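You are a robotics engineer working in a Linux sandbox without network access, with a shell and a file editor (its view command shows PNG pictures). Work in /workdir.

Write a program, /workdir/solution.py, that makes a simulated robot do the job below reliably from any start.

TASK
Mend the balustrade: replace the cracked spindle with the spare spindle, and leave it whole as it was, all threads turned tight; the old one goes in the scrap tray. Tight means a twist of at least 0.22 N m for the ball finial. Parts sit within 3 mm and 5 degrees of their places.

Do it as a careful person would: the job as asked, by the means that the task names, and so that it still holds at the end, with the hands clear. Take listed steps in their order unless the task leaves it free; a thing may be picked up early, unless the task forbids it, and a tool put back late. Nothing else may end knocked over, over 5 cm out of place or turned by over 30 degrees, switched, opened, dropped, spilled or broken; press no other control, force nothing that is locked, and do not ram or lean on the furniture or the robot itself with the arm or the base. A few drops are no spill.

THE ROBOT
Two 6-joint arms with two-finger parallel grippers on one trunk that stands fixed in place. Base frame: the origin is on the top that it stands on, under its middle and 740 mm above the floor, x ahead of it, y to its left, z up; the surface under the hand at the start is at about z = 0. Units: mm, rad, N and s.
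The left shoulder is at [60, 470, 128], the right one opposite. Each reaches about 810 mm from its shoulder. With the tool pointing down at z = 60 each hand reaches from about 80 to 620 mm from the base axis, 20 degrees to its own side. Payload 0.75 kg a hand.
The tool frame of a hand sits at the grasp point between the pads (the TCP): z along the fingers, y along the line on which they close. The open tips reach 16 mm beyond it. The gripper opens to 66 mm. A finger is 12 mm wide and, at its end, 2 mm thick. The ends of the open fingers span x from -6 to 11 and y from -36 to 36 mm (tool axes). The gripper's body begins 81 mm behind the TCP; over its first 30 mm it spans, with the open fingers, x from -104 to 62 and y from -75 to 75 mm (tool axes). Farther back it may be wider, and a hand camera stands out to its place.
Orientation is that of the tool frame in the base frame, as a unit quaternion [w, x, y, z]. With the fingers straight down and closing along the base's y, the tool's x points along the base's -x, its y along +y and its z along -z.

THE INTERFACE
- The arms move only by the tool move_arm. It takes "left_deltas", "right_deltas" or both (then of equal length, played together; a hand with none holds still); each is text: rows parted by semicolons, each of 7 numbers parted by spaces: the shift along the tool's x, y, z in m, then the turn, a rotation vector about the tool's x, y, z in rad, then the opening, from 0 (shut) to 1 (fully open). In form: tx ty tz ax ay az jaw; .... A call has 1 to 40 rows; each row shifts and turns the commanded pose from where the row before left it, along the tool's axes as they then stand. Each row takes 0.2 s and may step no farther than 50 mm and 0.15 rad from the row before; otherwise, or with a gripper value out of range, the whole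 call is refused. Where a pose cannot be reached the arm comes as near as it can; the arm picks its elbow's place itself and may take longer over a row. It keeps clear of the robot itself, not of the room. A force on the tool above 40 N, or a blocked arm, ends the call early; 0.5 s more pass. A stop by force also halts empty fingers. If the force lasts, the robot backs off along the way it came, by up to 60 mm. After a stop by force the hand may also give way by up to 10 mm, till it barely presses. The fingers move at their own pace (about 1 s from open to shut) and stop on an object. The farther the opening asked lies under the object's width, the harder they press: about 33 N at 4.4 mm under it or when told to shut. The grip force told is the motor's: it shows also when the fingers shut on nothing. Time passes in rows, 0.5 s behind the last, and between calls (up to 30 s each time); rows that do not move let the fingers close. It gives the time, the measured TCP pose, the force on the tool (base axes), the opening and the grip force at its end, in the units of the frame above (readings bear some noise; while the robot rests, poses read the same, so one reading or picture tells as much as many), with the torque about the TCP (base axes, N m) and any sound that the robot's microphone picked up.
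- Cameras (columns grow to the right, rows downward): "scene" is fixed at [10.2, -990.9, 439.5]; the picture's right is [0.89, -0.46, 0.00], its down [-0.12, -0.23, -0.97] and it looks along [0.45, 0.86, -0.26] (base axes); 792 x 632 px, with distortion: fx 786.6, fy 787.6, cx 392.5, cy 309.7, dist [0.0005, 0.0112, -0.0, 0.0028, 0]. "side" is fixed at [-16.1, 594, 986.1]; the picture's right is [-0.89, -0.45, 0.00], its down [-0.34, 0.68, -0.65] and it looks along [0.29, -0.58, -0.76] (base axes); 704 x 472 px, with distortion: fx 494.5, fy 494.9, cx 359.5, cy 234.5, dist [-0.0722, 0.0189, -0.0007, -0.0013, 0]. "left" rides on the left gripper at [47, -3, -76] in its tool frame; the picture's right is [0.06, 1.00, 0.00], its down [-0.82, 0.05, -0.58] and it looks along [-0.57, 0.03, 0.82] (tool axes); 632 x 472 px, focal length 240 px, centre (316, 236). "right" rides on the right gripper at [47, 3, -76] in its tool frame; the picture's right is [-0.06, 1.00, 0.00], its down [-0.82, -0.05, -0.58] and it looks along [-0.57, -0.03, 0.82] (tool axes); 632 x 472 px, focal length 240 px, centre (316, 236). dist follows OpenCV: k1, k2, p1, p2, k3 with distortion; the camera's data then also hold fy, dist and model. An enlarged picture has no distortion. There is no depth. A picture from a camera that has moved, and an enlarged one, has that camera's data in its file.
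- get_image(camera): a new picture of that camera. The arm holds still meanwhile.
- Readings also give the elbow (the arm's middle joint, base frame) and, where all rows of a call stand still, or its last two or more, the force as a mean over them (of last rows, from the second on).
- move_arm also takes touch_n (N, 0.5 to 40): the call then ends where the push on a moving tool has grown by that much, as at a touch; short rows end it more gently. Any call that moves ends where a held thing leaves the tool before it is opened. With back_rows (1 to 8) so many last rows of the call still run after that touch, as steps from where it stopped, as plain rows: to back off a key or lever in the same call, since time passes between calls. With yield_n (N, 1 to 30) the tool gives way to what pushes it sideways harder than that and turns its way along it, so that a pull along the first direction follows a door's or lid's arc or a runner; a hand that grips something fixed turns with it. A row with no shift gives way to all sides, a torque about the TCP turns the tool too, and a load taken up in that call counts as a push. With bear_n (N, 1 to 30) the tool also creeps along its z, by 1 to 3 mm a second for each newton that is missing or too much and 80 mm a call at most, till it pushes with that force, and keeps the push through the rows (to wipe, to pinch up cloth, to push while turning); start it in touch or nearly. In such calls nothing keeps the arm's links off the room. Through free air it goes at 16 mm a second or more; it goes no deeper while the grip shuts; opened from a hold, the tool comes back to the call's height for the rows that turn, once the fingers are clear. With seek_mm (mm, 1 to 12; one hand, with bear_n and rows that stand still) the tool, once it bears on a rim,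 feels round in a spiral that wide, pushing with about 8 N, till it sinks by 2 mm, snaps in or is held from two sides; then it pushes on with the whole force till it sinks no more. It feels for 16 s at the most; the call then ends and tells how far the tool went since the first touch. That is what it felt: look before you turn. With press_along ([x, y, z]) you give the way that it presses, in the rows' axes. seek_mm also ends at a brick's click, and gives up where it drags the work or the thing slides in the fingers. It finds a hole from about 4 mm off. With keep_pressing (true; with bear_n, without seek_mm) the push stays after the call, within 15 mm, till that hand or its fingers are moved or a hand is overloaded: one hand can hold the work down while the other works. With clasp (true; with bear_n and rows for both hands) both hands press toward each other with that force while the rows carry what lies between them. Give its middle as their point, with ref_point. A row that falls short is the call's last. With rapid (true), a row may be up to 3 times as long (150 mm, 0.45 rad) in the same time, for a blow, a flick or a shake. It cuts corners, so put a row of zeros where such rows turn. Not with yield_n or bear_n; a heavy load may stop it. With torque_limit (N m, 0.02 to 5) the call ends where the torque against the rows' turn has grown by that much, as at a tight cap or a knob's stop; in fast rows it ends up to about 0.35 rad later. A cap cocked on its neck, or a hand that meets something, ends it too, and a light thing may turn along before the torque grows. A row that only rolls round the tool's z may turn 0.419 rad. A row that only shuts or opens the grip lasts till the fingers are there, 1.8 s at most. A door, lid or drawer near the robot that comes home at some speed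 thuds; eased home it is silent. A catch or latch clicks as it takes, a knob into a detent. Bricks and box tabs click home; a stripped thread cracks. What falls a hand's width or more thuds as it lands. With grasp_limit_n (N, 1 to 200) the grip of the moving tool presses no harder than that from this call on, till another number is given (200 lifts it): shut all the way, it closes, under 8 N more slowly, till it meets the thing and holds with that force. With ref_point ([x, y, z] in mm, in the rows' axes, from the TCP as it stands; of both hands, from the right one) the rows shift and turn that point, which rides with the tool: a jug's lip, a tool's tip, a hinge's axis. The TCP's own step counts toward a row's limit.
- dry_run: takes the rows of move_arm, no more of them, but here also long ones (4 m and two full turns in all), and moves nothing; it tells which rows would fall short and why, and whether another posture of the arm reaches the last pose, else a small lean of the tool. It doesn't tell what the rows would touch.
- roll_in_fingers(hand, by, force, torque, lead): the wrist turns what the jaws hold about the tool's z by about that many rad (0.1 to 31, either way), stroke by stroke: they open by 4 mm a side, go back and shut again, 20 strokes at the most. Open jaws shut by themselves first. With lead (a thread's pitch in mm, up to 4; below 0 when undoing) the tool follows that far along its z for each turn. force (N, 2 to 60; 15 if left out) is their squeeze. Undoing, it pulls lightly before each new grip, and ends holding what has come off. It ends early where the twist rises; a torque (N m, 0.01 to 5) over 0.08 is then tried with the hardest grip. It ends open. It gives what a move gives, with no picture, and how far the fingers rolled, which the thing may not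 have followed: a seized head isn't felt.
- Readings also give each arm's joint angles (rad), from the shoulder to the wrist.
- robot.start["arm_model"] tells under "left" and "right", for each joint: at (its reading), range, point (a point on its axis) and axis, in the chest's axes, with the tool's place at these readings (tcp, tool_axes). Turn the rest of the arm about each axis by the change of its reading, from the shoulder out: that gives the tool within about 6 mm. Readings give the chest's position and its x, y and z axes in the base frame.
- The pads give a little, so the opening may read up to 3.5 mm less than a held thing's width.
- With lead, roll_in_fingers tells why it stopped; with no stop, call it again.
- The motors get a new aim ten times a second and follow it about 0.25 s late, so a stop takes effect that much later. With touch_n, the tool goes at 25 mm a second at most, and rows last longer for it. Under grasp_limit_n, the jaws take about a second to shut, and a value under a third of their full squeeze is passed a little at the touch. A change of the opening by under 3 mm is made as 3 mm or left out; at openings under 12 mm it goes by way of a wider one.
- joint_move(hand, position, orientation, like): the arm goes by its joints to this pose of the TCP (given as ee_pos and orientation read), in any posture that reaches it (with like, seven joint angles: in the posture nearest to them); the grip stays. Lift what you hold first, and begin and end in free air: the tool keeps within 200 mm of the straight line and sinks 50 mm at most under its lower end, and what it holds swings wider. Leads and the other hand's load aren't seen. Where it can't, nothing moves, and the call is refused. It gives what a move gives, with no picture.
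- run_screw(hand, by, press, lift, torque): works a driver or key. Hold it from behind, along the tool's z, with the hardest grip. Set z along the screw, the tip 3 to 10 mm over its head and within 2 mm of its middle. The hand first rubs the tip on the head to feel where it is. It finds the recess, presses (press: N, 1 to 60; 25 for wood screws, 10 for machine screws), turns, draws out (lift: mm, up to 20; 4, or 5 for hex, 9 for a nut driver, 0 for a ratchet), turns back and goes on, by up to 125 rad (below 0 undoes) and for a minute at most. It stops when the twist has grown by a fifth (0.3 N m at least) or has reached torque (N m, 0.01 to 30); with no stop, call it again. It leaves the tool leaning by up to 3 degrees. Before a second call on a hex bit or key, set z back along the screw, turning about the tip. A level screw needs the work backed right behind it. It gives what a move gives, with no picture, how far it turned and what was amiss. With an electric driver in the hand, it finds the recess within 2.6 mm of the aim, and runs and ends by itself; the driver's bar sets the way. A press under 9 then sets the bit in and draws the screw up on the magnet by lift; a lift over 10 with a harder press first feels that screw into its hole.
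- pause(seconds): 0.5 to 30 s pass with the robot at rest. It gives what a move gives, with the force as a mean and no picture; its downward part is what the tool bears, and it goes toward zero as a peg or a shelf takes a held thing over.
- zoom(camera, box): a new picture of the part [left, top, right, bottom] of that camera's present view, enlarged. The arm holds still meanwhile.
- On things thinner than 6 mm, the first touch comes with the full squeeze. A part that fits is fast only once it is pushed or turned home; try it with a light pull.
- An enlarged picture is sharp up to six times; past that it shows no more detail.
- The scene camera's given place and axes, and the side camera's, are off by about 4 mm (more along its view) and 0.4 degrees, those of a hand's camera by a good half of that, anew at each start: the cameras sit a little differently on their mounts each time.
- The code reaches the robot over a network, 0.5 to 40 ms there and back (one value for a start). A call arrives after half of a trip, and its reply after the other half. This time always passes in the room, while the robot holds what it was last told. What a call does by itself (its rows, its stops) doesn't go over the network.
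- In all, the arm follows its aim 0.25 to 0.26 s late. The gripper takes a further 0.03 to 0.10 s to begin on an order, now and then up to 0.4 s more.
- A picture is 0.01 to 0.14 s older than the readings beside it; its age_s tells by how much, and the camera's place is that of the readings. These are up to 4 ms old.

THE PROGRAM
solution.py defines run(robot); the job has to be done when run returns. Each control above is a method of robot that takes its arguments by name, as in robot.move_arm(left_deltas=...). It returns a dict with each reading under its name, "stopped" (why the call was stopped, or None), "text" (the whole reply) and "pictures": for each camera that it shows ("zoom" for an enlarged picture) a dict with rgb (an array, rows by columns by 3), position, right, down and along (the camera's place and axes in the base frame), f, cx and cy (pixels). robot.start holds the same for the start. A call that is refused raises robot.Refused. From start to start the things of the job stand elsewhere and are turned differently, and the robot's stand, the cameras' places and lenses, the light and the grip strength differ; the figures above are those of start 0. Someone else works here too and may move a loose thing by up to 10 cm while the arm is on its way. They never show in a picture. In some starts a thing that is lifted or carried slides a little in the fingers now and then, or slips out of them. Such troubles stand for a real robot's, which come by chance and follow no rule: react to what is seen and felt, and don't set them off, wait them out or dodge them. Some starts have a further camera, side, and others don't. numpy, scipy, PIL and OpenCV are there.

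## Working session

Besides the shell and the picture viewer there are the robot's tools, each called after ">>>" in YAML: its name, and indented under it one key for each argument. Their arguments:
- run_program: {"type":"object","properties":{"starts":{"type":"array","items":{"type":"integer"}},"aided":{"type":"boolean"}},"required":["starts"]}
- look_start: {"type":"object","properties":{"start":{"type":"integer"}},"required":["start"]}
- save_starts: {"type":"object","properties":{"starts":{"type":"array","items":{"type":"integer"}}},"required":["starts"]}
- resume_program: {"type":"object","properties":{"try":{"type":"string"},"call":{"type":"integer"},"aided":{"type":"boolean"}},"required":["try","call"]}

Start 0 reads:
time_s: 0.0
left_ee_pos: [300.3, 470.4, 323.9]
left_orientation: [-0.009, 0.002, 1.0, 0.0]
left_ft_force: [0.4, -0.1, 0.3]
left_moment: [0.0, 0.0, -0.04]
left_finger_gap: 66.0
left_finger_force: 0.1
left_joint angles: [-0.002, -0.333, 0.0, 1.588, 0.0, 1.902, -0.007]
left_elbow: [17.7, 470.0, 431.0]
right_ee_pos: [300.7, -291.1, 329.8]
right_orientation: [-0.008, -0.001, 1.0, -0.006]
right_ft_force: [0.6, 0.4, 0.9]
right_moment: [0.01, -0.02, -0.01]
right_finger_gap: 66.0
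right_finger_force: 0.0
right_joint angles: [0.639, -0.131, 0.0, 1.374, 0.0, 1.918, 0.637]
right_elbow: [75.9, -458.1, 433.0]
chest position: [-0.1, -0.2, 128.0]
chest axes: [[1.0, 0.0, 0.0], [0.0, 1.0, 0.0], [0.0, 0.0, 1.0]]
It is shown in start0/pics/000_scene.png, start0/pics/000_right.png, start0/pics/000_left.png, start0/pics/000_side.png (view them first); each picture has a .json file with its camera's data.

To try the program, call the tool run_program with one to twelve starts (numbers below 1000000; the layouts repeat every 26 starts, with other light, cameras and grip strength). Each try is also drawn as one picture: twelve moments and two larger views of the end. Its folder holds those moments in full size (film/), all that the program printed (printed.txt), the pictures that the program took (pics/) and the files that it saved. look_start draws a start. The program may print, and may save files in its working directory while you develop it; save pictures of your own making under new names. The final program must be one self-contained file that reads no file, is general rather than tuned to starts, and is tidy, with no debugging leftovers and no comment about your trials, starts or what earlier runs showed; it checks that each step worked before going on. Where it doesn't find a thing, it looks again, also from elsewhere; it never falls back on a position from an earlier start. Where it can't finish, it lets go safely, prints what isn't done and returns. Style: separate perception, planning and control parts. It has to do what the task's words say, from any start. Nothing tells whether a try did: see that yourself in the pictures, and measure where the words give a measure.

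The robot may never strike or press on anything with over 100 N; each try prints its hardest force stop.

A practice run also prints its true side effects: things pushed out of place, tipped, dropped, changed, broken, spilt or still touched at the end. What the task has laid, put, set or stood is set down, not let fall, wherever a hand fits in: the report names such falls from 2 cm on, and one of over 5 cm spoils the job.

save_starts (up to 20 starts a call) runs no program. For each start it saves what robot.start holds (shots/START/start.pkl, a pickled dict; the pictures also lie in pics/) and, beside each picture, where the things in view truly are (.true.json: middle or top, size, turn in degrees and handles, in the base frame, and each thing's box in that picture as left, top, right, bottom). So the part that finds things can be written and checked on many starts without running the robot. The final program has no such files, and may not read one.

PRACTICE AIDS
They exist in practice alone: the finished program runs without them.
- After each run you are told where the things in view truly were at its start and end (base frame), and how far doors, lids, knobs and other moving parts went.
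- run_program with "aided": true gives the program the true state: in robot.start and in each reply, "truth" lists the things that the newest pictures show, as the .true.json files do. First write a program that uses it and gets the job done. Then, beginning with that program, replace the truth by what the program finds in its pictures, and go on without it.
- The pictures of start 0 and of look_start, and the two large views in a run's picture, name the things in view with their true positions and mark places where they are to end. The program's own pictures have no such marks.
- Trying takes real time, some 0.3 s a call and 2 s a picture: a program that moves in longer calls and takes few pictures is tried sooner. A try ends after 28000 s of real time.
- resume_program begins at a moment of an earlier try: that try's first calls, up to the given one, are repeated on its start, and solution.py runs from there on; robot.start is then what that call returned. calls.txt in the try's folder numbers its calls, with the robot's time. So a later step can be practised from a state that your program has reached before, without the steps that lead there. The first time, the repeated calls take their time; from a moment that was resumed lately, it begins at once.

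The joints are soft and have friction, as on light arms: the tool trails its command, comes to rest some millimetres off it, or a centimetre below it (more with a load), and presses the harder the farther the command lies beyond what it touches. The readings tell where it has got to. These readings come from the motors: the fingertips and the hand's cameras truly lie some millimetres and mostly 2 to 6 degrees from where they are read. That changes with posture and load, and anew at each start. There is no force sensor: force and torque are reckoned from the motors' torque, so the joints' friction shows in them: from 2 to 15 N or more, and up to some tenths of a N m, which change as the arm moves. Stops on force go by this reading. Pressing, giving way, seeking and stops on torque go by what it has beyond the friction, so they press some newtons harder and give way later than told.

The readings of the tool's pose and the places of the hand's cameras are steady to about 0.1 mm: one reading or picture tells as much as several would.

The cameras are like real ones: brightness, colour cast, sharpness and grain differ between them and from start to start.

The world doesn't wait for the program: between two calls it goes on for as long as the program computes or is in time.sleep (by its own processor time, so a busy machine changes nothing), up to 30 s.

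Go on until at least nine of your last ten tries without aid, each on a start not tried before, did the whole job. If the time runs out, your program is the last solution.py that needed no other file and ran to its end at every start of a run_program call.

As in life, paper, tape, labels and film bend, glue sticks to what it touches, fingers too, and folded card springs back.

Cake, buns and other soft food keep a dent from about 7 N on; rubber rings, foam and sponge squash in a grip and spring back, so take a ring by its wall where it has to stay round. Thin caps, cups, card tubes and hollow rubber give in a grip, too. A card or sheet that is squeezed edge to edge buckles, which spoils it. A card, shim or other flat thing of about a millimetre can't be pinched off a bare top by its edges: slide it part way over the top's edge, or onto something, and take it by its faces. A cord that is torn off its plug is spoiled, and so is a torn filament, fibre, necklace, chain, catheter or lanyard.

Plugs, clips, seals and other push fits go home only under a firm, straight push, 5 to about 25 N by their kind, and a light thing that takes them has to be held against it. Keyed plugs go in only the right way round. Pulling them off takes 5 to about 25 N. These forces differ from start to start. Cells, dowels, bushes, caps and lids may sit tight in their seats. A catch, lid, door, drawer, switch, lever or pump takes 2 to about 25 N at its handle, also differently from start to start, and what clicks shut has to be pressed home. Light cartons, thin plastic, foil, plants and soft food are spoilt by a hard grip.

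```bash
cd /workdir; ls -laR . | head -50; for f in start0/pics/*.json; do echo $f; cat $f; echo; done; nproc; free -g; python3 -c "import numpy, scipy, cv2, PIL; print(numpy.__version__, scipy.__version__, cv2.__version__, PIL.__version__)"; pip list 2>/dev/null | head -80
```

```text
.:
total 16
drwxr-xr-x  4 agent agent 4096 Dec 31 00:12 .
drwxr-xr-x 22 root  root  4096 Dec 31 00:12 ..
drwxr-xr-x  2 agent agent 4096 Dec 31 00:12 pics
drwxr-xr-x  3 agent agent 4096 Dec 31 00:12 start0

./pics:
total 8
drwxr-xr-x 2 agent agent 4096 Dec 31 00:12 .
drwxr-xr-x 4 agent agent 4096 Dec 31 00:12 ..

./start0:
total 12
drwxr-xr-x 3 agent agent 4096 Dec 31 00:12 .
drwxr-xr-x 4 agent agent 4096 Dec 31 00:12 ..
drwxr-xr-x 2 agent agent 4096 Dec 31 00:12 pics

./start0/pics:
total 2020
drwxr-xr-x 2 agent agent   4096 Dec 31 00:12 .
drwxr-xr-x 3 agent agent   4096 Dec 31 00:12 ..
-rw-r--r-- 1 agent agent    195 Jan  1  1970 000_left.json
-rw-r--r-- 1 agent agent 316629 Jan  1  1970 000_left.png
-rw-r--r-- 1 agent agent    197 Jan  1  1970 000_right.json
-rw-r--r-- 1 agent agent 455156 Jan  1  1970 000_right.png
-rw-r--r-- 1 agent agent    270 Jan  1  1970 000_scene.json
-rw-r--r-- 1 agent agent 767404 Jan  1  1970 000_scene.png
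-rw-r--r-- 1 agent agent    276 Jan  1  1970 000_side.json
-rw-r--r-- 1 agent agent 495346 Jan  1  1970 000_side.png
start0/pics/000_left.json
{"position": [255.1, 469.1, 401.7], "right": [-0.0551, 0.9984, 0.0012], "down": [0.8263, 0.0448, 0.5615], "along": [0.5605, 0.0319, -0.8275], "f": 239.6, "cx": 316.0, "cy": 236.0, "age_s": 0.041}
start0/pics/000_right.json
{"position": [255.3, -287.6, 407.1], "right": [0.0589, 0.9982, -0.0126], "down": [0.8253, -0.0416, 0.563], "along": [0.5615, -0.0436, -0.8263], "f": 239.6, "cx": 316.0, "cy": 236.0, "age_s": 0.034}
start0/pics/000_scene.json
{"position": [10.2, -990.9, 439.5], "right": [0.8868, -0.4622, 0.0], "down": [-0.1189, -0.2282, -0.9663], "along": [0.4466, 0.8569, -0.2573], "f": 786.6, "cx": 392.5, "cy": 309.7, "fy": 787.6, "dist": [0.0005, 0.0112, -0.0, 0.0028, 0], "model": "radial", "age_s": 0.116}
start0/pics/000_side.json
{"position": [-16.1, 594.0, 986.1], "right": [-0.8928, -0.4504, 0.0], "down": [-0.3426, 0.6791, -0.6492], "along": [0.2924, -0.5796, -0.7606], "f": 494.5, "cx": 359.5, "cy": 234.5, "fy": 494.9, "dist": [-0.0722, 0.0189, -0.0007, -0.0013, 0], "model": "radial", "age_s": 0.114}
2
               total        used        free      shared  buff/cache   available
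Mem:               3           0           3           0           0           3
Swap:              0           0           0
2.3.5 1.16.1 4.12.0 12.3.0
```

View /workdir/start0/pics/000_scene.png

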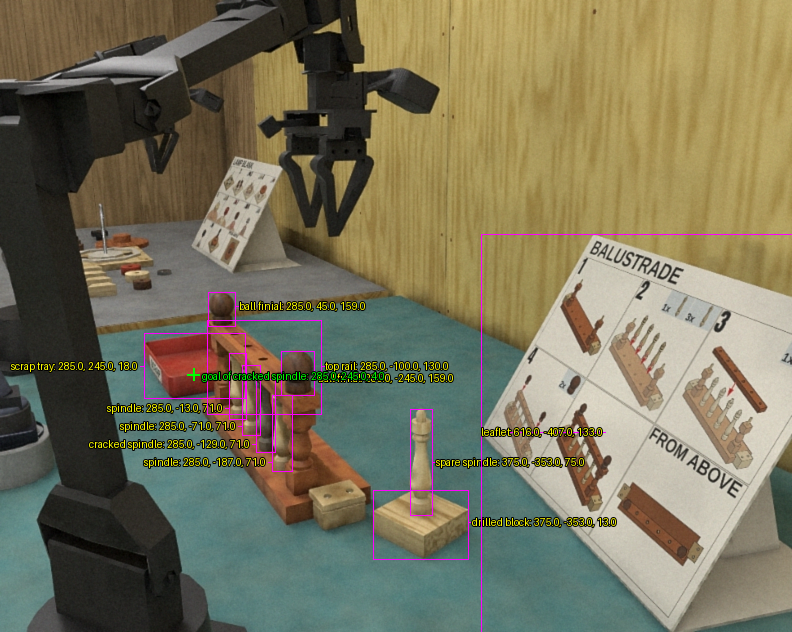

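View /workdir/start0/pics/000_side.png

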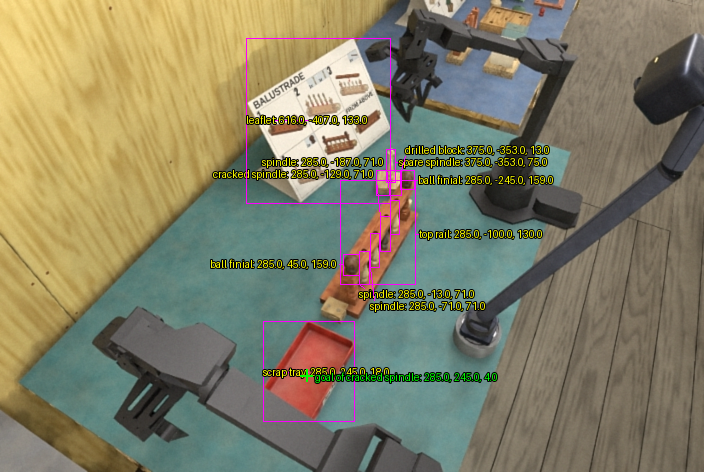

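View /workdir/start0/pics/000_right.png

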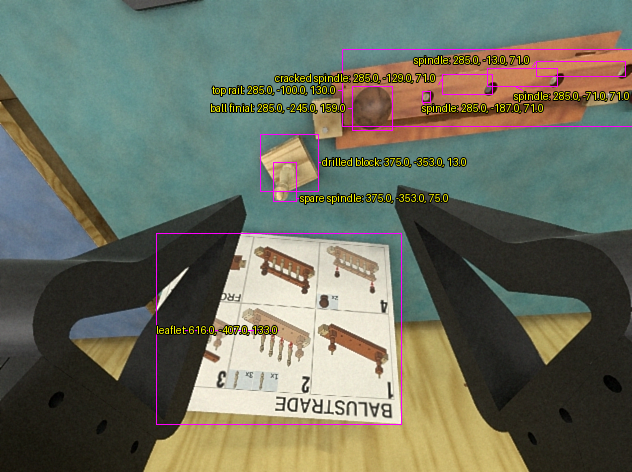

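View /workdir/start0/pics/000_left.png

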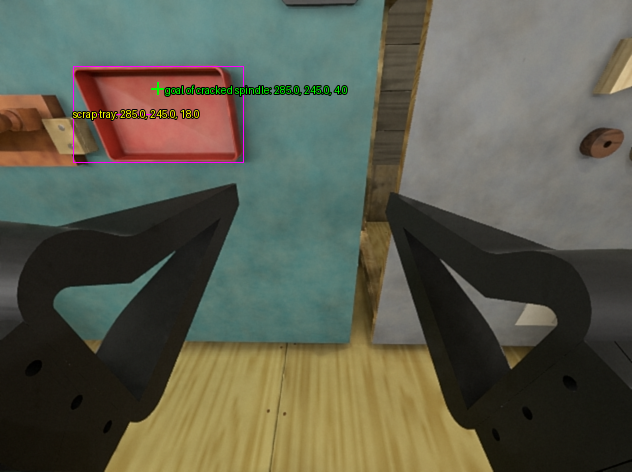

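>>> save_starts:
  starts: [0,1,2,3,4,5,6,7,8,9,10,11,12,13,14,15,16,17,18,19]

```text
shots/0: start.pkl, pics/000_scene.true.json, pics/000_right.true.json, pics/000_left.true.json, pics/000_side.true.json
shots/1: start.pkl, pics/000_scene.true.json, pics/000_right.true.json, pics/000_left.true.json, pics/000_side.true.json
shots/2: start.pkl, pics/000_scene.true.json, pics/000_right.true.json, pics/000_left.true.json, pics/000_side.true.json
shots/3: start.pkl, pics/000_scene.true.json, pics/000_right.true.json, pics/000_left.true.json, pics/000_side.true.json
shots/4: start.pkl, pics/000_scene.true.json, pics/000_right.true.json, pics/000_left.true.json, pics/000_side.true.json
shots/5: start.pkl, pics/000_scene.true.json, pics/000_right.true.json, pics/000_left.true.json, pics/000_side.true.json
shots/6: start.pkl, pics/000_scene.true.json, pics/000_right.true.json, pics/000_left.true.json, pics/000_side.true.json
shots/7: start.pkl, pics/000_scene.true.json, pics/000_right.true.json, pics/000_left.true.json, pics/000_side.true.json
shots/8: start.pkl, pics/000_scene.true.json, pics/000_right.true.json, pics/000_left.true.json, pics/000_side.true.json
shots/9: start.pkl, pics/000_scene.true.json, pics/000_right.true.json, pics/000_left.true.json, pics/000_side.true.json
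shots/10: start.pkl, pics/000_scene.true.json, pics/000_right.true.json, pics/000_left.true.json, pics/000_side.true.json
shots/11: start.pkl, pics/000_scene.true.json, pics/000_right.true.json, pics/000_left.true.json, pics/000_side.true.json
shots/12: start.pkl, pics/000_scene.true.json, pics/000_right.true.json, pics/000_left.true.json, pics/000_side.true.json
shots/13: start.pkl, pics/000_scene.true.json, pics/000_right.true.json, pics/000_left.true.json, pics/000_side.true.json
shots/14: start.pkl, pics/000_scene.true.json, pics/000_right.true.json, pics/000_left.true.json, pics/000_side.true.json
shots/15: start.pkl, pics/000_scene.true.json, pics/000_right.true.json, pics/000_left.true.json, pics/000_side.true.json
shots/16: start.pkl, pics/000_scene.true.json, pics/000_right.true.json, pics/000_left.true.json, pics/000_side.true.json
shots/17: start.pkl, pics/000_scene.true.json, pics/000_right.true.json, pics/000_left.true.json, pics/000_side.true.json
shots/18: start.pkl, pics/000_scene.true.json, pics/000_right.true.json, pics/000_left.true.json, pics/000_side.true.json
shots/19: start.pkl, pics/000_scene.true.json, pics/000_right.true.json, pics/000_left.true.json, pics/000_side.true.json
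```

```bash
cd /workdir; ls -R shots | head -40; cat shots/0/pics/*true.json | head -200
```

```text
shots:
0
1
10
11
12
13
14
15
16
17
18
19
2
3
4
5
6
7
8
9

shots/0:
pics
start.pkl

shots/0/pics:
000_left.json
000_left.png
000_left.true.json
000_right.json
000_right.png
000_right.true.json
000_scene.json
000_scene.png
000_scene.true.json
000_side.json
000_side.png
000_side.true.json

{"time_s": 0.0, "things": [{"name": "spindle", "centre": [285.0, -13.0, 71.0], "size": [21.0, 21.0, 124.0], "yaw": -90.0, "tilt": 0, "foot_top_z": [9.0, 133.0]}, {"name": "spindle", "centre": [285.0, -71.0, 71.0], "size": [21.0, 21.0, 124.0], "yaw": -90.0, "tilt": 0, "foot_top_z": [9.0, 133.0]}, {"name": "spare spindle", "centre": [375.0, -353.0, 75.0], "size": [21.0, 21.0, 124.0], "yaw": -71.0, "tilt": 0, "foot_top_z": [13.0, 137.0]}, {"name": "spindle", "centre": [285.0, -187.0, 71.0], "size": [21.0, 21.0, 124.0], "yaw": -90.0, "tilt": 0, "foot_top_z": [9.0, 133.0]}, {"name": "top rail", "centre": [285.0, -100.0, 130.0], "size": [336.0, 32.0, 16.0], "yaw": -90.0, "tilt": 0, "foot_top_z": [122.0, 138.0]}, {"name": "ball finial", "centre": [285.0, 45.0, 159.0], "size": [34.0, 34.0, 43.0], "yaw": -90.0, "tilt": 0, "foot_top_z": [138.0, 181.0]}, {"name": "ball finial", "centre": [285.0, -245.0, 159.0], "size": [34.0, 34.0, 43.0], "yaw": -90.0, "tilt": 0, "foot_top_z": [138.0, 181.0]}, {"name": "cracked spindle", "centre": [285.0, -129.0, 71.0], "size": [21.0, 21.0, 124.0], "yaw": -90.0, "tilt": 0, "foot_top_z": [9.0, 133.0]}, {"name": "gallery scrap", "top": [285.0, 245.0, 4.0], "size": [194.0, 114.0], "yaw": -90.0}, {"name": "drilled block", "centre": [375.0, -353.0, 13.0], "size": [70.0, 70.0, 26.0], "yaw": -71.0, "tilt": 0, "foot_top_z": [0.0, 26.0]}, {"name": "scrap tray", "centre": [285.0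, 245.0, 18.0], "size": [200.0, 120.0, 36.0], "yaw": -90.0, "tilt": 0, "foot_top_z": [0.0, 36.0], "box": [73, 66, 243, 162]}, {"name": "leaflet", "centre": [616.0, -407.0, 133.0], "size": [420.0, 193.0, 265.0], "yaw": -102.0, "tilt": 0, "foot_top_z": [0.0, 265.0]}]}{"time_s": 0.0, "things": [{"name": "spindle", "centre": [285.0, -13.0, 71.0], "size": [21.0, 21.0, 124.0], "yaw": -90.0, "tilt": 0, "foot_top_z": [9.0, 133.0], "box": [536, 61, 625, 76]}, {"name": "spindle", "centre": [285.0, -71.0, 71.0], "size": [21.0, 21.0, 124.0], "yaw": -90.0, "tilt": 0, "foot_top_z": [9.0, 133.0], "box": [487, 68, 557, 86]}, {"name": "spare spindle", "centre": [375.0, -353.0, 75.0], "size": [21.0, 21.0, 124.0], "yaw": -71.0, "tilt": 0, "foot_top_z": [13.0, 137.0], "box": [273, 162, 296, 201]}, {"name": "spindle", "centre": [285.0, -187.0, 71.0], "size": [21.0, 21.0, 124.0], "yaw": -90.0, "tilt": 0, "foot_top_z": [9.0, 133.0], "box": [422, 91, 430, 102]}, {"name": "top rail", "centre": [285.0, -100.0, 130.0], "size": [336.0, 32.0, 16.0], "yaw": -90.0, "tilt": 0, "foot_top_z": [122.0, 138.0], "box": [342, 49, 632, 126]}, {"name": "ball finial", "centre": [285.0, 45.0, 159.0], "size": [34.0, 34.0, 43.0], "yaw": -90.0, "tilt": 0, "foot_top_z": [138.0, 181.0]}, {"name": "ball finial", "centre": [285.0, -245.0, 159.0], "size": [34.0, 34.0, 43.0], "yaw": -90.0, "tilt": 0, "foot_top_z": [138.0, 181.0], "box": [352, 86, 392, 130]}, {"name": "cracked spindle", "centre": [285.0, -129.0, 71.0], "size": [21.0, 21.0, 124.0], "yaw": -90.0, "tilt": 0, "foot_top_z": [9.0, 133.0], "box": [442, 74, 492, 94]}, {"name": "gallery scrap", "top": [285.0, 245.0, 4.0], "size": [194.0, 114.0], "yaw": -90.0}, {"name": "drilled block", "centre": [375.0, -353.0, 13.0], "size": [70.0, 70.0, 26.0], "yaw": -71.0, "tilt":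 0, "foot_top_z": [0.0, 26.0], "box": [260, 134, 318, 191]}, {"name": "scrap tray", "centre": [285.0, 245.0, 18.0], "size": [200.0, 120.0, 36.0], "yaw": -90.0, "tilt": 0, "foot_top_z": [0.0, 36.0]}, {"name": "leaflet", "centre": [616.0, -407.0, 133.0], "size": [420.0, 193.0, 265.0], "yaw": -102.0, "tilt": 0, "foot_top_z": [0.0, 265.0], "box": [156, 233, 401, 424]}]}{"time_s": 0.0, "things": [{"name": "spindle", "centre": [285.0, -13.0, 71.0], "size": [21.0, 21.0, 124.0], "yaw": -90.0, "tilt": 0, "foot_top_z": [9.0, 133.0], "box": [229, 353, 246, 419]}, {"name": "spindle", "centre": [285.0, -71.0, 71.0], "size": [21.0, 21.0, 124.0], "yaw": -90.0, "tilt": 0, "foot_top_z": [9.0, 133.0], "box": [242, 365, 260, 435]}, {"name": "spare spindle", "centre": [375.0, -353.0, 75.0], "size": [21.0, 21.0, 124.0], "yaw": -71.0, "tilt": 0, "foot_top_z": [13.0, 137.0], "box": [410, 409, 432, 515]}, {"name": "spindle", "centre": [285.0, -187.0, 71.0], "size": [21.0, 21.0, 124.0], "yaw": -90.0, "tilt": 0, "foot_top_z": [9.0, 133.0], "box": [272, 395, 292, 471]}, {"name": "top rail", "centre": [285.0, -100.0, 130.0], "size": [336.0, 32.0, 16.0], "yaw": -90.0, "tilt": 0, "foot_top_z": [122.0, 138.0], "box": [207, 320, 321, 414]}, {"name": "ball finial", "centre": [285.0, 45.0, 159.0], "size": [34.0, 34.0, 43.0], "yaw": -90.0, "tilt": 0, "foot_top_z": [138.0, 181.0], "box": [208, 292, 235, 326]}, {"name": "ball finial", "centre": [285.0, -245.0, 159.0], "size": [34.0, 34.0, 43.0], "yaw": -90.0, "tilt": 0, "foot_top_z": [138.0, 181.0], "box": [281, 351, 314, 395]}, {"name": "cracked spindle", "centre": [285.0, -129.0, 71.0], "size": [21.0, 21.0, 124.0], "yaw": -90.0, "tilt": 0, "foot_top_z": [9.0, 133.0], "box": [256, 379, 275, 452]}, {"name": "gallery scrap", "top": [285.0, 245.0, 4.0], "size":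 [194.0, 114.0], "yaw": -90.0}, {"name": "drilled block", "centre": [375.0, -353.0, 13.0], "size": [70.0, 70.0, 26.0], "yaw": -71.0, "tilt": 0, "foot_top_z": [0.0, 26.0], "box": [373, 490, 468, 559]}, {"name": "scrap tray", "centre": [285.0, 245.0, 18.0], "size": [200.0, 120.0, 36.0], "yaw": -90.0, "tilt": 0, "foot_top_z": [0.0, 36.0], "box": [144, 333, 245, 398]}, {"name": "leaflet", "centre": [616.0, -407.0, 133.0], "size": [420.0, 193.0, 265.0], "yaw": -102.0, "tilt": 0, "foot_top_z": [0.0, 265.0], "box": [481, 234, 800, 635]}]}{"time_s": 0.0, "things": [{"name": "spindle", "centre": [285.0, -13.0, 71.0], "size": [21.0, 21.0, 124.0], "yaw": -90.0, "tilt": 0, "foot_top_z": [9.0, 133.0], "box": [359, 251, 369, 284]}, {"name": "spindle", "centre": [285.0, -71.0, 71.0], "size": [21.0, 21.0, 124.0], "yaw": -90.0, "tilt": 0, "foot_top_z": [9.0, 133.0], "box": [370, 233, 379, 267]}, {"name": "spare spindle", "centre": [375.0, -353.0, 75.0], "size": [21.0, 21.0, 124.0], "yaw": -71.0, "tilt": 0, "foot_top_z": [13.0, 137.0], "box": [386, 149, 395, 182]}, {"name": "spindle", "centre": [285.0, -187.0, 71.0], "size": [21.0, 21.0, 124.0], "yaw": -90.0, "tilt": 0, "foot_top_z": [9.0, 133.0], "box": [390, 200, 399, 234]}, {"name": "top rail", "centre": [285.0, -100.0, 130.0], "size": [336.0, 32.0, 16.0], "yaw": -90.0, "tilt": 0, "foot_top_z": [122.0, 138.0], "box": [340, 180, 415, 284]}, {"name": "ball finial", "centre": [285.0, 45.0, 159.0], "size": [34.0, 34.0, 43.0], "yaw": -90.0, "tilt": 0, "foot_top_z": [138.0, 181.0], "box": [343, 254, 359, 275]}, {"name": "ball finial", "centre": [285.0, -245.0, 159.0], "size": [34.0, 34.0, 43.0], "yaw": -90.0, "tilt": 0, "foot_top_z": [138.0, 181.0], "box": [400, 170, 414, 189]}, {"name": "cracked spindle", "centre": [285.0, -129.0, 71.0], "size":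 [21.0, 21.0, 124.0], "yaw": -90.0, "tilt": 0, "foot_top_z": [9.0, 133.0], "box": [380, 216, 390, 251]}, {"name": "gallery scrap", "top": [285.0, 245.0, 4.0], "size": [194.0, 114.0], "yaw": -90.0}, {"name": "drilled block", "centre": [375.0, -353.0, 13.0], "size": [70.0, 70.0, 26.0], "yaw": -71.0, "tilt": 0, "foot_top_z": [0.0, 26.0], "box": [376, 170, 401, 195]}, {"name": "scrap tray", "centre": [285.0, 245.0, 18.0], "size": [200.0, 120.0, 36.0], "yaw": -90.0, "tilt": 0, "foot_top_z": [0.0, 36.0], "box": [263, 321, 354, 421]}, {"name": "leaflet", "centre": [616.0, -407.0, 133.0], "size": [420.0, 193.0, 265.0], "yaw": -102.0, "tilt": 0, "foot_top_z": [0.0, 265.0], "box": [246, 38, 390, 203]}]}
```

>>> save_starts:
  starts: [20,21,22,23,24,25,26,27,28,29,30,31,32,33,34,35,36,37,38,39]

```text
shots/20: start.pkl, pics/000_scene.true.json, pics/000_right.true.json, pics/000_left.true.json, pics/000_side.true.json
shots/21: start.pkl, pics/000_scene.true.json, pics/000_right.true.json, pics/000_left.true.json, pics/000_side.true.json
shots/22: start.pkl, pics/000_scene.true.json, pics/000_right.true.json, pics/000_left.true.json, pics/000_side.true.json
shots/23: start.pkl, pics/000_scene.true.json, pics/000_right.true.json, pics/000_left.true.json, pics/000_side.true.json
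shots/24: start.pkl, pics/000_scene.true.json, pics/000_right.true.json, pics/000_left.true.json, pics/000_side.true.json
shots/25: start.pkl, pics/000_scene.true.json, pics/000_right.true.json, pics/000_left.true.json, pics/000_side.true.json
shots/26: start.pkl, pics/000_scene.true.json, pics/000_right.true.json, pics/000_left.true.json, pics/000_side.true.json
shots/27: start.pkl, pics/000_scene.true.json, pics/000_right.true.json, pics/000_left.true.json, pics/000_side.true.json
shots/28: start.pkl, pics/000_scene.true.json, pics/000_right.true.json, pics/000_left.true.json, pics/000_side.true.json
shots/29: start.pkl, pics/000_scene.true.json, pics/000_right.true.json, pics/000_left.true.json, pics/000_side.true.json
shots/30: start.pkl, pics/000_scene.true.json, pics/000_right.true.json, pics/000_left.true.json, pics/000_side.true.json
shots/31: start.pkl, pics/000_scene.true.json, pics/000_right.true.json, pics/000_left.true.json, pics/000_side.true.json
shots/32: start.pkl, pics/000_scene.true.json, pics/000_right.true.json, pics/000_left.true.json, pics/000_side.true.json
shots/33: start.pkl, pics/000_scene.true.json, pics/000_right.true.json, pics/000_left.true.json, pics/000_side.true.json
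shots/34: start.pkl, pics/000_scene.true.json, pics/000_right.true.json, pics/000_left.true.json, pics/000_side.true.json
shots/35: start.pkl, pics/000_scene.true.json, pics/000_right.true.json, pics/000_left.true.json, pics/000_side.true.json
shots/36: start.pkl, pics/000_scene.true.json, pics/000_right.true.json, pics/000_left.true.json, pics/000_side.true.json
shots/37: start.pkl, pics/000_scene.true.json, pics/000_right.true.json, pics/000_left.true.json, pics/000_side.true.json
shots/38: start.pkl, pics/000_scene.true.json, pics/000_right.true.json, pics/000_left.true.json, pics/000_side.true.json
shots/39: start.pkl, pics/000_scene.true.json, pics/000_right.true.json, pics/000_left.true.json, pics/000_side.true.json
```

```bash
cd /workdir; cat > summ.py <<'E'
import pickle, json, glob, numpy as np
for s in range(40):
    try: d=pickle.load(open(f'shots/{s}/start.pkl','rb'))
    except Exception as e: continue
    T=json.load(open(f'shots/{s}/pics/000_scene.true.json'))['things']
    print(s, list(d['pictures']), 'L',d['left_ee_pos'],'R',d['right_ee_pos'], 'chest', d.get('chest position'), 'scene', d['pictures']['scene']['position'])
    for t in T:
        if t['name'] in ('gallery scrap',): continue
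        print('    ',t['name'],t.get('centre'),t['size'],t['yaw'])
E
python3 summ.py | head -150; python3 - <<'E'
import pickle
d=pickle.load(open('/workdir/shots/0/start.pkl','rb'))
for k,v in d.items():
    if k=='pictures':
        for c,p in v.items(): print(c,{a:(b if a!='rgb' else b.shape) for a,b in p.items()})
    else: print(k,repr(v))
E
```

```text
0 ['scene', 'right', 'left', 'side'] L [300.3, 470.4, 323.9] R [300.7, -291.1, 329.8] chest [-0.1, -0.2, 128.0] scene [  10.2 -990.9  439.5]
     spindle [285.0, -13.0, 71.0] [21.0, 21.0, 124.0] -90.0
     spindle [285.0, -71.0, 71.0] [21.0, 21.0, 124.0] -90.0
     spare spindle [375.0, -353.0, 75.0] [21.0, 21.0, 124.0] -71.0
     spindle [285.0, -187.0, 71.0] [21.0, 21.0, 124.0] -90.0
     top rail [285.0, -100.0, 130.0] [336.0, 32.0, 16.0] -90.0
     ball finial [285.0, 45.0, 159.0] [34.0, 34.0, 43.0] -90.0
     ball finial [285.0, -245.0, 159.0] [34.0, 34.0, 43.0] -90.0
     cracked spindle [285.0, -129.0, 71.0] [21.0, 21.0, 124.0] -90.0
     drilled block [375.0, -353.0, 13.0] [70.0, 70.0, 26.0] -71.0
     scrap tray [285.0, 245.0, 18.0] [200.0, 120.0, 36.0] -90.0
     leaflet [616.0, -407.0, 133.0] [420.0, 193.0, 265.0] -102.0
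1 ['scene', 'right', 'left', 'side'] L [300.4, 468.8, 324.7] R [307.8, -284.0, 329.5] chest [0.0, -0.1, 127.9] scene [-340.5 -886.7  485.3]
     spindle [235.0, -13.0, 71.0] [21.0, 21.0, 124.0] -90.0
     spindle [235.0, -71.0, 71.0] [21.0, 21.0, 124.0] -90.0
     spare spindle [266.0, -418.0, 75.0] [21.0, 21.0, 124.0] -51.0
     spindle [235.0, -187.0, 71.0] [21.0, 21.0, 124.0] -90.0
     top rail [235.0, -100.0, 130.0] [336.0, 32.0, 16.0] -90.0
     ball finial [235.0, 45.0, 159.0] [34.0, 34.0, 43.0] -90.0
     ball finial [235.0, -245.0, 159.0] [34.0, 34.0, 43.0] -90.0
     cracked spindle [235.0, -129.0, 71.0] [21.0, 21.0, 124.0] -90.0
     drilled block [266.0, -418.0, 13.0] [70.0, 70.0, 26.0] -51.0
     scrap tray [235.0, 245.0, 18.0] [200.0, 120.0, 36.0] -90.0
     leaflet [599.0, -423.0, 133.0] [420.0, 193.0, 265.0] -94.0
2 ['scene', 'right', 'left', 'side'] L [300.5, 469.0, 324.9] R [274.0, -224.3, 330.5] chest [0.0, -0.0, 128.1] scene [-910.4 1162.1  886.7]
     spindle [285.0, -13.0, 71.0] [21.0, 21.0, 124.0] -90.0
     spindle [285.0, -71.0, 71.0] [21.0, 21.0, 124.0] -90.0
     spare spindle [321.0, -404.0, 75.0] [21.0, 21.0, 124.0] -120.0
     spindle [285.0, -187.0, 71.0] [21.0, 21.0, 124.0] -90.0
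     top rail [285.0, -100.0, 130.0] [336.0, 32.0, 16.0] -90.0
     ball finial [285.0, 45.0, 159.0] [34.0, 34.0, 43.0] -90.0
     ball finial [285.0, -245.0, 159.0] [34.0, 34.0, 43.0] -90.0
     cracked spindle [285.0, -129.0, 71.0] [21.0, 21.0, 124.0] -90.0
     drilled block [321.0, -404.0, 13.0] [70.0, 70.0, 26.0] -120.0
     scrap tray [285.0, 245.0, 18.0] [200.0, 120.0, 36.0] -90.0
     leaflet [527.0, -413.0, 133.0] [420.0, 193.0, 265.0] -87.0
3 ['scene', 'right', 'left', 'side'] L [268.8, 107.0, 328.9] R [263.9, -117.0, 328.9] chest [-0.1, 0.1, 127.9] scene [-309.   716.3  559.2]
     spindle [285.0, 87.0, 71.0] [21.0, 21.0, 124.0] -90.0
     spindle [285.0, 29.0, 71.0] [21.0, 21.0, 124.0] -90.0
     spare spindle [348.0, -303.0, 75.0] [21.0, 21.0, 124.0] -123.0
     spindle [285.0, -87.0, 71.0] [21.0, 21.0, 124.0] -90.0
     top rail [285.0, 0.0, 130.0] [336.0, 32.0, 16.0] -90.0
     ball finial [285.0, 145.0, 159.0] [34.0, 34.0, 43.0] -90.0
     ball finial [285.0, -145.0, 159.0] [34.0, 34.0, 43.0] -90.0
     cracked spindle [285.0, -29.0, 71.0] [21.0, 21.0, 124.0] -90.0
     drilled block [348.0, -303.0, 13.0] [70.0, 70.0, 26.0] -123.0
     scrap tray [285.0, 345.0, 18.0] [200.0, 120.0, 36.0] -90.0
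4 ['scene', 'right', 'left', 'side'] L [300.1, 470.2, 324.0] R [255.3, -134.7, 329.3] chest [0.1, -0.1, 128.1] scene [-335.8 -797.7  536.6]
     spindle [285.0, 37.0, 71.0] [21.0, 21.0, 124.0] -90.0
     spindle [285.0, -21.0, 71.0] [21.0, 21.0, 124.0] -90.0
     spare spindle [374.0, -324.0, 75.0] [21.0, 21.0, 124.0] -103.0
     spindle [285.0, -137.0, 71.0] [21.0, 21.0, 124.0] -90.0
     top rail [285.0, -50.0, 130.0] [336.0, 32.0, 16.0] -90.0
     ball finial [285.0, 95.0, 159.0] [34.0, 34.0, 43.0] -90.0
     ball finial [285.0, -195.0, 159.0] [34.0, 34.0, 43.0] -90.0
     cracked spindle [285.0, -79.0, 71.0] [21.0, 21.0, 124.0] -90.0
     scrap tray [285.0, 295.0, 18.0] [200.0, 120.0, 36.0] -90.0
     drilled block [374.0, -324.0, 13.0] [70.0, 70.0, 26.0] -103.0
5 ['scene', 'right', 'left', 'side'] L [300.4, 469.4, 326.3] R [323.5, -406.4, 331.5] chest [0.0, -0.0, 128.3] scene [-468.3  628.5  621.7]
     spindle [235.0, -13.0, 71.0] [21.0, 21.0, 124.0] -90.0
     spindle [235.0, -71.0, 71.0] [21.0, 21.0, 124.0] -90.0
     spare spindle [252.0, -414.0, 75.0] [21.0, 21.0, 124.0] -121.0
     spindle [235.0, -187.0, 71.0] [21.0, 21.0, 124.0] -90.0
     top rail [235.0, -100.0, 130.0] [336.0, 32.0, 16.0] -90.0
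     ball finial [235.0, 45.0, 159.0] [34.0, 34.0, 43.0] -90.0
     ball finial [235.0, -245.0, 159.0] [34.0, 34.0, 43.0] -90.0
     cracked spindle [235.0, -129.0, 71.0] [21.0, 21.0, 124.0] -90.0
     leaflet [526.0, -368.0, 133.0] [420.0, 193.0, 265.0] -71.0
     drilled block [252.0, -414.0, 13.0] [70.0, 70.0, 26.0] -121.0
     scrap tray [235.0, 245.0, 18.0] [200.0, 120.0, 36.0] -90.0
6 ['scene', 'right', 'left', 'side'] L [300.8, 470.1, 348.5] R [296.9, -192.5, 353.4] chest [-0.0, -0.2, 128.1] scene [ -383.4 -1311.5   553.2]
     spindle [235.0, 37.0, 71.0] [21.0, 21.0, 124.0] -90.0
     spindle [235.0, -21.0, 71.0] [21.0, 21.0, 124.0] -90.0
     spare spindle [319.0, -319.0, 75.0] [21.0, 21.0, 124.0] -86.0
     spindle [235.0, -137.0, 71.0] [21.0, 21.0, 124.0] -90.0
     top rail [235.0, -50.0, 130.0] [336.0, 32.0, 16.0] -90.0
     ball finial [235.0, 95.0, 159.0] [34.0, 34.0, 43.0] -90.0
     ball finial [235.0, -195.0, 159.0] [34.0, 34.0, 43.0] -90.0
     cracked spindle [235.0, -79.0, 71.0] [21.0, 21.0, 124.0] -90.0
     drilled block [319.0, -319.0, 13.0] [70.0, 70.0, 26.0] -86.0
     scrap tray [235.0, 295.0, 18.0] [200.0, 120.0, 36.0] -90.0
     leaflet [551.0, -441.0, 133.0] [420.0, 193.0, 265.0] -75.0
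7 ['scene', 'right', 'left', 'side'] L [300.2, 470.4, 323.8] R [299.3, -292.6, 330.4] chest [0.0, 0.0, 128.1] scene [-395.2  716.3  534.5]
     spindle [285.0, -13.0, 71.0] [21.0, 21.0, 124.0] -90.0
     spindle [285.0, -71.0, 71.0] [21.0, 21.0, 124.0] -90.0
     spare spindle [285.0, -386.0, 75.0] [21.0, 21.0, 124.0] -116.0
     spindle [285.0, -187.0, 71.0] [21.0, 21.0, 124.0] -90.0
     top rail [285.0, -100.0, 130.0] [336.0, 32.0, 16.0] -90.0
     ball finial [285.0, 45.0, 159.0] [34.0, 34.0, 43.0] -90.0
     ball finial [285.0, -245.0, 159.0] [34.0, 34.0, 43.0] -90.0
     cracked spindle [285.0, -129.0, 71.0] [21.0, 21.0, 124.0] -90.0
     drilled block [285.0, -386.0, 13.0] [70.0, 70.0, 26.0] -116.0
     leaflet [531.0, -394.0, 133.0] [420.0, 193.0, 265.0] -83.0
     scrap tray [285.0, 245.0, 18.0] [200.0, 120.0, 36.0] -90.0
8 ['scene', 'right', 'left', 'side'] L [300.2, 469.1, 324.9] R [351.6, -423.1, 330.3] chest [0.2, 0.1, 128.0] scene [ -522.  -1180.3   663.1]
     spindle [235.0, -13.0, 71.0] [21.0, 21.0, 124.0] -90.0
     spindle [235.0, -71.0, 71.0] [21.0, 21.0, 124.0] -90.0
     spare spindle [309.0, -367.0, 75.0] [21.0, 21.0, 124.0] -96.0
     spindle [235.0, -187.0, 71.0] [21.0, 21.0, 124.0] -90.0
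     top rail [235.0, -100.0, 130.0] [336.0, 32.0, 16.0] -90.0
     ball finial [235.0, 45.0, 159.0] [34.0, 34.0, 43.0] -90.0
     ball finial [235.0, -245.0, 159.0] [34.0, 34.0, 43.0] -90.0
     cracked spindle [235.0, -129.0, 71.0] [21.0, 21.0, 124.0] -90.0
     leaflet [481.0, -431.0, 133.0] [420.0, 193.0, 265.0] -90.0
     drilled block [309.0, -367.0, 13.0] [70.0, 70.0, 26.0] -96.0
     scrap tray [235.0, 245.0, 18.0] [200.0, 120.0, 36.0] -90.0
9 ['scene', 'right', 'left', 'side'] L [300.1, 469.2, 325.2] R [275.6, -222.5, 329.8] chest [-0.1, 0.0, 128.1] scene [-431.9  666.   489.2]
     spindle [285.0, 37.0, 71.0] [21.0, 21.0, 124.0] -90.0
     spindle [285.0, -21.0, 71.0] [21.0, 21.0, 124.0] -90.0
     spare spindle [339.0, -344.0, 75.0] [21.0, 21.0, 124.0] -87.0
     spindle [285.0, -137.0, 71.0] [21.0, 21.0, 124.0] -90.0
     top rail [285.0, -50.0, 130.0] [336.0, 32.0, 16.0] -90.0
     ball finial [285.0, 95.0, 159.0] [34.0, 34.0, 43.0] -90.0
     ball finial [285.0, -195.0, 159.0] [34.0, 34.0, 43.0] -90.0
     cracked spindle [285.0, -79.0, 71.0] [21.0, 21.0, 124.0] -90.0
     drilled block [339.0, -344.0, 13.0] [70.0, 70.0, 26.0] -87.0
     scrap tray [285.0, 295.0, 18.0] [200.0, 120.0, 36.0] -90.0
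10 ['scene', 'right', 'left', 'side'] L [300.4, 469.9, 324.4] R [285.0, -210.4, 330.0] chest [-0.1, 0.2, 128.1] scene [-360.4 1600.6  607.3]
     spindle [285.0, 37.0, 71.0] [21.0, 21.0, 124.0] -90.0
     spindle [285.0, -21.0, 71.0] [21.0, 21.0, 124.0] -90.0
     spare spindle [231.0, -372.0, 75.0] [21.0, 21.0, 124.0] -64.0
     spindle [285.0, -137.0, 71.0] [21.0, 21.0, 124.0] -90.0
     top rail [285.0, -50.0, 130.0] [336.0, 32.0, 16.0] -90.0
     ball finial [285.0, 95.0, 159.0] [34.0, 34.0, 43.0] -90.0
     ball finial [285.0, -195.0, 159.0] [34.0, 34.0, 43.0] -90.0
     cracked spindle [285.0, -79.0, 71.0] [21.0, 21.0, 124.0] -90.0
     drilled block [231.0, -372.0, 13.0] [70.0, 70.0, 26.0] -64.0
     scrap tray [285.0, 295.0, 18.0] [200.0, 120.0, 36.0] -90.0
11 ['scene', 'right', 'left', 'side'] L [274.3, 94.2, 328.5] R [290.4, -201.5, 330.0] chest [0.1, -0.1, 128.0] scene [-914.   674.9  588.8]
     spindle [285.0, 37.0, 71.0] [21.0, 21.0, 124.0] -90.0
     spindle [285.0, -21.0, 71.0] [21.0, 21.0, 124.0] -90.0
     spare spindle [148.0, -244.0, 75.0] [21.0, 21.0, 124.0] -64.0
     spindle [285.0, -137.0, 71.0] [21.0, 21.0, 124.0] -90.0
     top rail [285.0, -50.0, 130.0] [336.0, 32.0, 16.0] -90.0
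     ball finial [285.0, 95.0, 159.0] [34.0, 34.0, 43.0] -90.0
     ball finial [285.0, -195.0, 159.0] [34.0, 34.0, 43.0] -90.0
     cracked spindle [285.0, -79.0, 71.0] [21.0, 21.0, 124.0] -90.0
     drilled block [148.0, -244.0, 13.0] [70.0, 70.0, 26.0] -64.0
     scrap tray [285.0, 295.0, 18.0] [200.0, 120.0, 36.0] -90.0
     leaflet [593.0, -407.0, 133.0] [420.0, 193.0, 265.0] -79.0
12 ['scene', 'right', 'left', 'side'] L [300.2, 470.7, 324.7] R [292.8, -197.9, 329.9] chest [-0.0, -0.1, 127.9] scene [-126.2 1287.6  520.9]
     spindle [285.0, 37.0, 71.0] [21.0, 21.0, 124.0] -90.0
     spindle [285.0, -21.0, 71.0] [21.0, 21.0, 124.0] -90.0
     spare spindle [278.0, -359.0, 75.0] [21.0, 21.0, 124.0] -57.0
     spindle [285.0, -137.0, 71.0] [21.0, 21.0, 124.0] -90.0
     top rail [285.0, -50.0, 130.0] [336.0, 32.0, 16.0] -90.0
     ball finial [285.0, 95.0, 159.0] [34.0, 34.0, 43.0] -90.0
     ball finial [285.0, -195.0, 159.0] [34.0, 34.0, 43.0] -90.0
     cracked spindle [285.0, -79.0, 71.0] [21.0, 21.0, 124.0] -90.0
     drilled block [278.0, -359.0, 13.0] [70.0, 70.0, 26.0] -57.0
stopped None
text 'time_s: 0.0\nleft_ee_pos: [300.3, 470.4, 323.9]\nleft_orientation: [-0.009, 0.002, 1.0, 0.0]\nleft_ft_force: [0.4, -0.1, 0.3]\nleft_moment: [0.0, 0.0, -0.04]\nleft_finger_gap: 66.0\nleft_finger_force: 0.1\nleft_joint angles: [-0.002, -0.333, 0.0, 1.588, 0.0, 1.902, -0.007]\nleft_elbow: [17.7, 470.0, 431.0]\nright_ee_pos: [300.7, -291.1, 329.8]\nright_orientation: [-0.008, -0.001, 1.0, -0.006]\nright_ft_force: [0.6, 0.4, 0.9]\nright_moment: [0.01, -0.02, -0.01]\nright_finger_gap: 66.0\nright_finger_force: 0.0\nright_joint angles: [0.639, -0.131, 0.0, 1.374, 0.0, 1.918, 0.637]\nright_elbow: [75.9, -458.1, 433.0]\nchest position: [-0.1, -0.2, 128.0]\nchest axes: [[1.0, 0.0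, 0.0], [0.0, 1.0, 0.0], [0.0, 0.0, 1.0]]'
time_s 0.0
left_ee_pos [300.3, 470.4, 323.9]
left_orientation [-0.009, 0.002, 1.0, 0.0]
left_ft_force [0.4, -0.1, 0.3]
left_moment [0.0, 0.0, -0.04]
left_finger_gap 66.0
left_finger_force 0.1
left_joint angles [-0.002, -0.333, 0.0, 1.588, 0.0, 1.902, -0.007]
left_elbow [17.7, 470.0, 431.0]
right_ee_pos [300.7, -291.1, 329.8]
right_orientation [-0.008, -0.001, 1.0, -0.006]
right_ft_force [0.6, 0.4, 0.9]
right_moment [0.01, -0.02, -0.01]
right_finger_gap 66.0
right_finger_force 0.0
right_joint angles [0.639, -0.131, 0.0, 1.374, 0.0, 1.918, 0.637]
right_elbow [75.9, -458.1, 433.0]
chest position [-0.1, -0.2, 128.0]
chest axes [[1.0, 0.0, 0.0], [0.0, 1.0, 0.0], [0.0, 0.0, 1.0]]
scene {'position': array([  10.2, -990.9,  439.5]), 'right': array([ 0.8868, -0.4622,  0.    ]), 'down': array([-0.1189, -0.2282, -0.9663]), 'along': array([ 0.4466,  0.8569, -0.2573]), 'f': 786.6, 'cx': 392.5, 'cy': 309.7, 'fy': 787.6, 'dist': array([ 0.0005,  0.0112, -0.    ,  0.0028,  0.    ]), 'model': 'radial', 'age_s': 0.116, 'rgb': (632, 792, 3)}
right {'position': array([ 255.3, -287.6,  407.1]), 'right': array([ 0.0589,  0.9982, -0.0126]), 'down': array([ 0.8253, -0.0416,  0.563 ]), 'along': array([ 0.5615, -0.0436, -0.8263]), 'f': 239.6, 'cx': 316.0, 'cy': 236.0, 'age_s': 0.034, 'rgb': (472, 632, 3)}
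left {'position': array([255.1, 469.1, 401.7]), 'right': array([-0.0551,  0.9984,  0.0012]), 'down': array([0.8263, 0.0448, 0.5615]), 'along': array([ 0.5605,  0.0319, -0.8275]), 'f': 239.6, 'cx': 316.0, 'cy': 236.0, 'age_s': 0.041, 'rgb': (472, 632, 3)}
side {'position': array([-16.1, 594. , 986.1]), 'right': array([-0.8928, -0.4504,  0.    ]), 'down': array([-0.3426,  0.6791, -0.6492]), 'along': array([ 0.2924, -0.5796, -0.7606]), 'f': 494.5, 'cx': 359.5, 'cy': 234.5, 'fy': 494.9, 'dist': array([-0.0722,  0.0189, -0.0007, -0.0013,  0.    ]), 'model': 'radial', 'age_s': 0.114, 'rgb': (472, 704, 3)}
arm_model {'left': {'at': [-0.00192, -0.33266, 0.00017, 1.58912, 0.0007, 1.90276, -0.00646], 'range': [[-3.05433, 3.05433], [-1.81514, 1.22173], [0.0, 0.0], [0.03491, 3.10669], [-3.05433, 3.05433], [-1.8326, 2.19911], [-3.05433, 3.05433]], 'point': [[60.0, 470.0, -48.0], [60.0, 470.0, 0.0], [60.0, 470.0, 0.0], [18.3, 469.9, 303.0], [208.5, 470.3, 364.9], [303.6, 470.5, 395.8], [301.8, 470.4, 291.1]], 'axis': [[0.0, 0.0, -1.0], [-0.0019, 1.0, 0.0], [0.0, 0.0, 0.0], [-0.0019, 1.0, 0.0], [-0.951, -0.0018, -0.3093], [-0.0017, 1.0, -0.0007], [0.0174, 0.0007, 0.9998]], 'slides': [False, False, False, False, False, False, False], 'tcp': [300.2, 470.3, 196.1], 'tool_axes': [[-0.9999, 0.004, 0.0166], [0.0039, 1.0, -0.0008], [-0.0166, -0.0007, -0.9999]]}, 'right': {'at': [0.63914, -0.13073, 0.0, 1.3741, -0.00052, 1.91864, 0.63652], 'range': [[-3.05433, 3.05433], [-1.81514, 1.22173], [0.0, 0.0], [0.03491, 3.10669], [-3.05433, 3.05433], [-1.8326, 2.19911], [-3.05433, 3.05433]], 'point': [[60.0, -470.0, -48.0], [60.0, -470.0, 0.0], [60.0, -470.0, 0.0], [76.0, -458.1, 305.2], [228.0, -345.1, 369.5], [304.0, -288.6, 401.7], [302.3, -290.0, 297.0]], 'axis': [[0.0, 0.0, 1.0], [-0.5965, 0.8026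, 0.0], [0.0, 0.0, 0.0], [-0.5965, 0.8026, 0.0], [0.76, 0.5649, 0.3215], [-0.5964, 0.8027, -0.0004], [-0.0162, -0.0126, -0.9998]], 'slides': [False, False, False, False, False, False, False], 'tcp': [300.8, -291.2, 202.0], 'tool_axes': [[-0.9999, -0.0016, 0.0154], [-0.0018, 0.9999, -0.0125], [-0.0154, -0.0125, -0.9998]]}}Traceback (most recent call last):
  File "/workdir/summ.py", line 6, in <module>
    print(s, list(d['pictures']), 'L',d['left_ee_pos'],'R',d['right_ee_pos'], 'chest', d.get('chest position'), 'scene', d['pictures']['scene']['position'])
    ~~~~~^^^^^^^^^^^^^^^^^^^^^^^^^^^^^^^^^^^^^^^^^^^^^^^^^^^^^^^^^^^^^^^^^^^^^^^^^^^^^^^^^^^^^^^^^^^^^^^^^^^^^^^^^^^^^^^^^^^^^^^^^^^^^^^^^^^^^^^^^^^^^^^^^^^
BrokenPipeError: [Errno 32] Broken pipe
```

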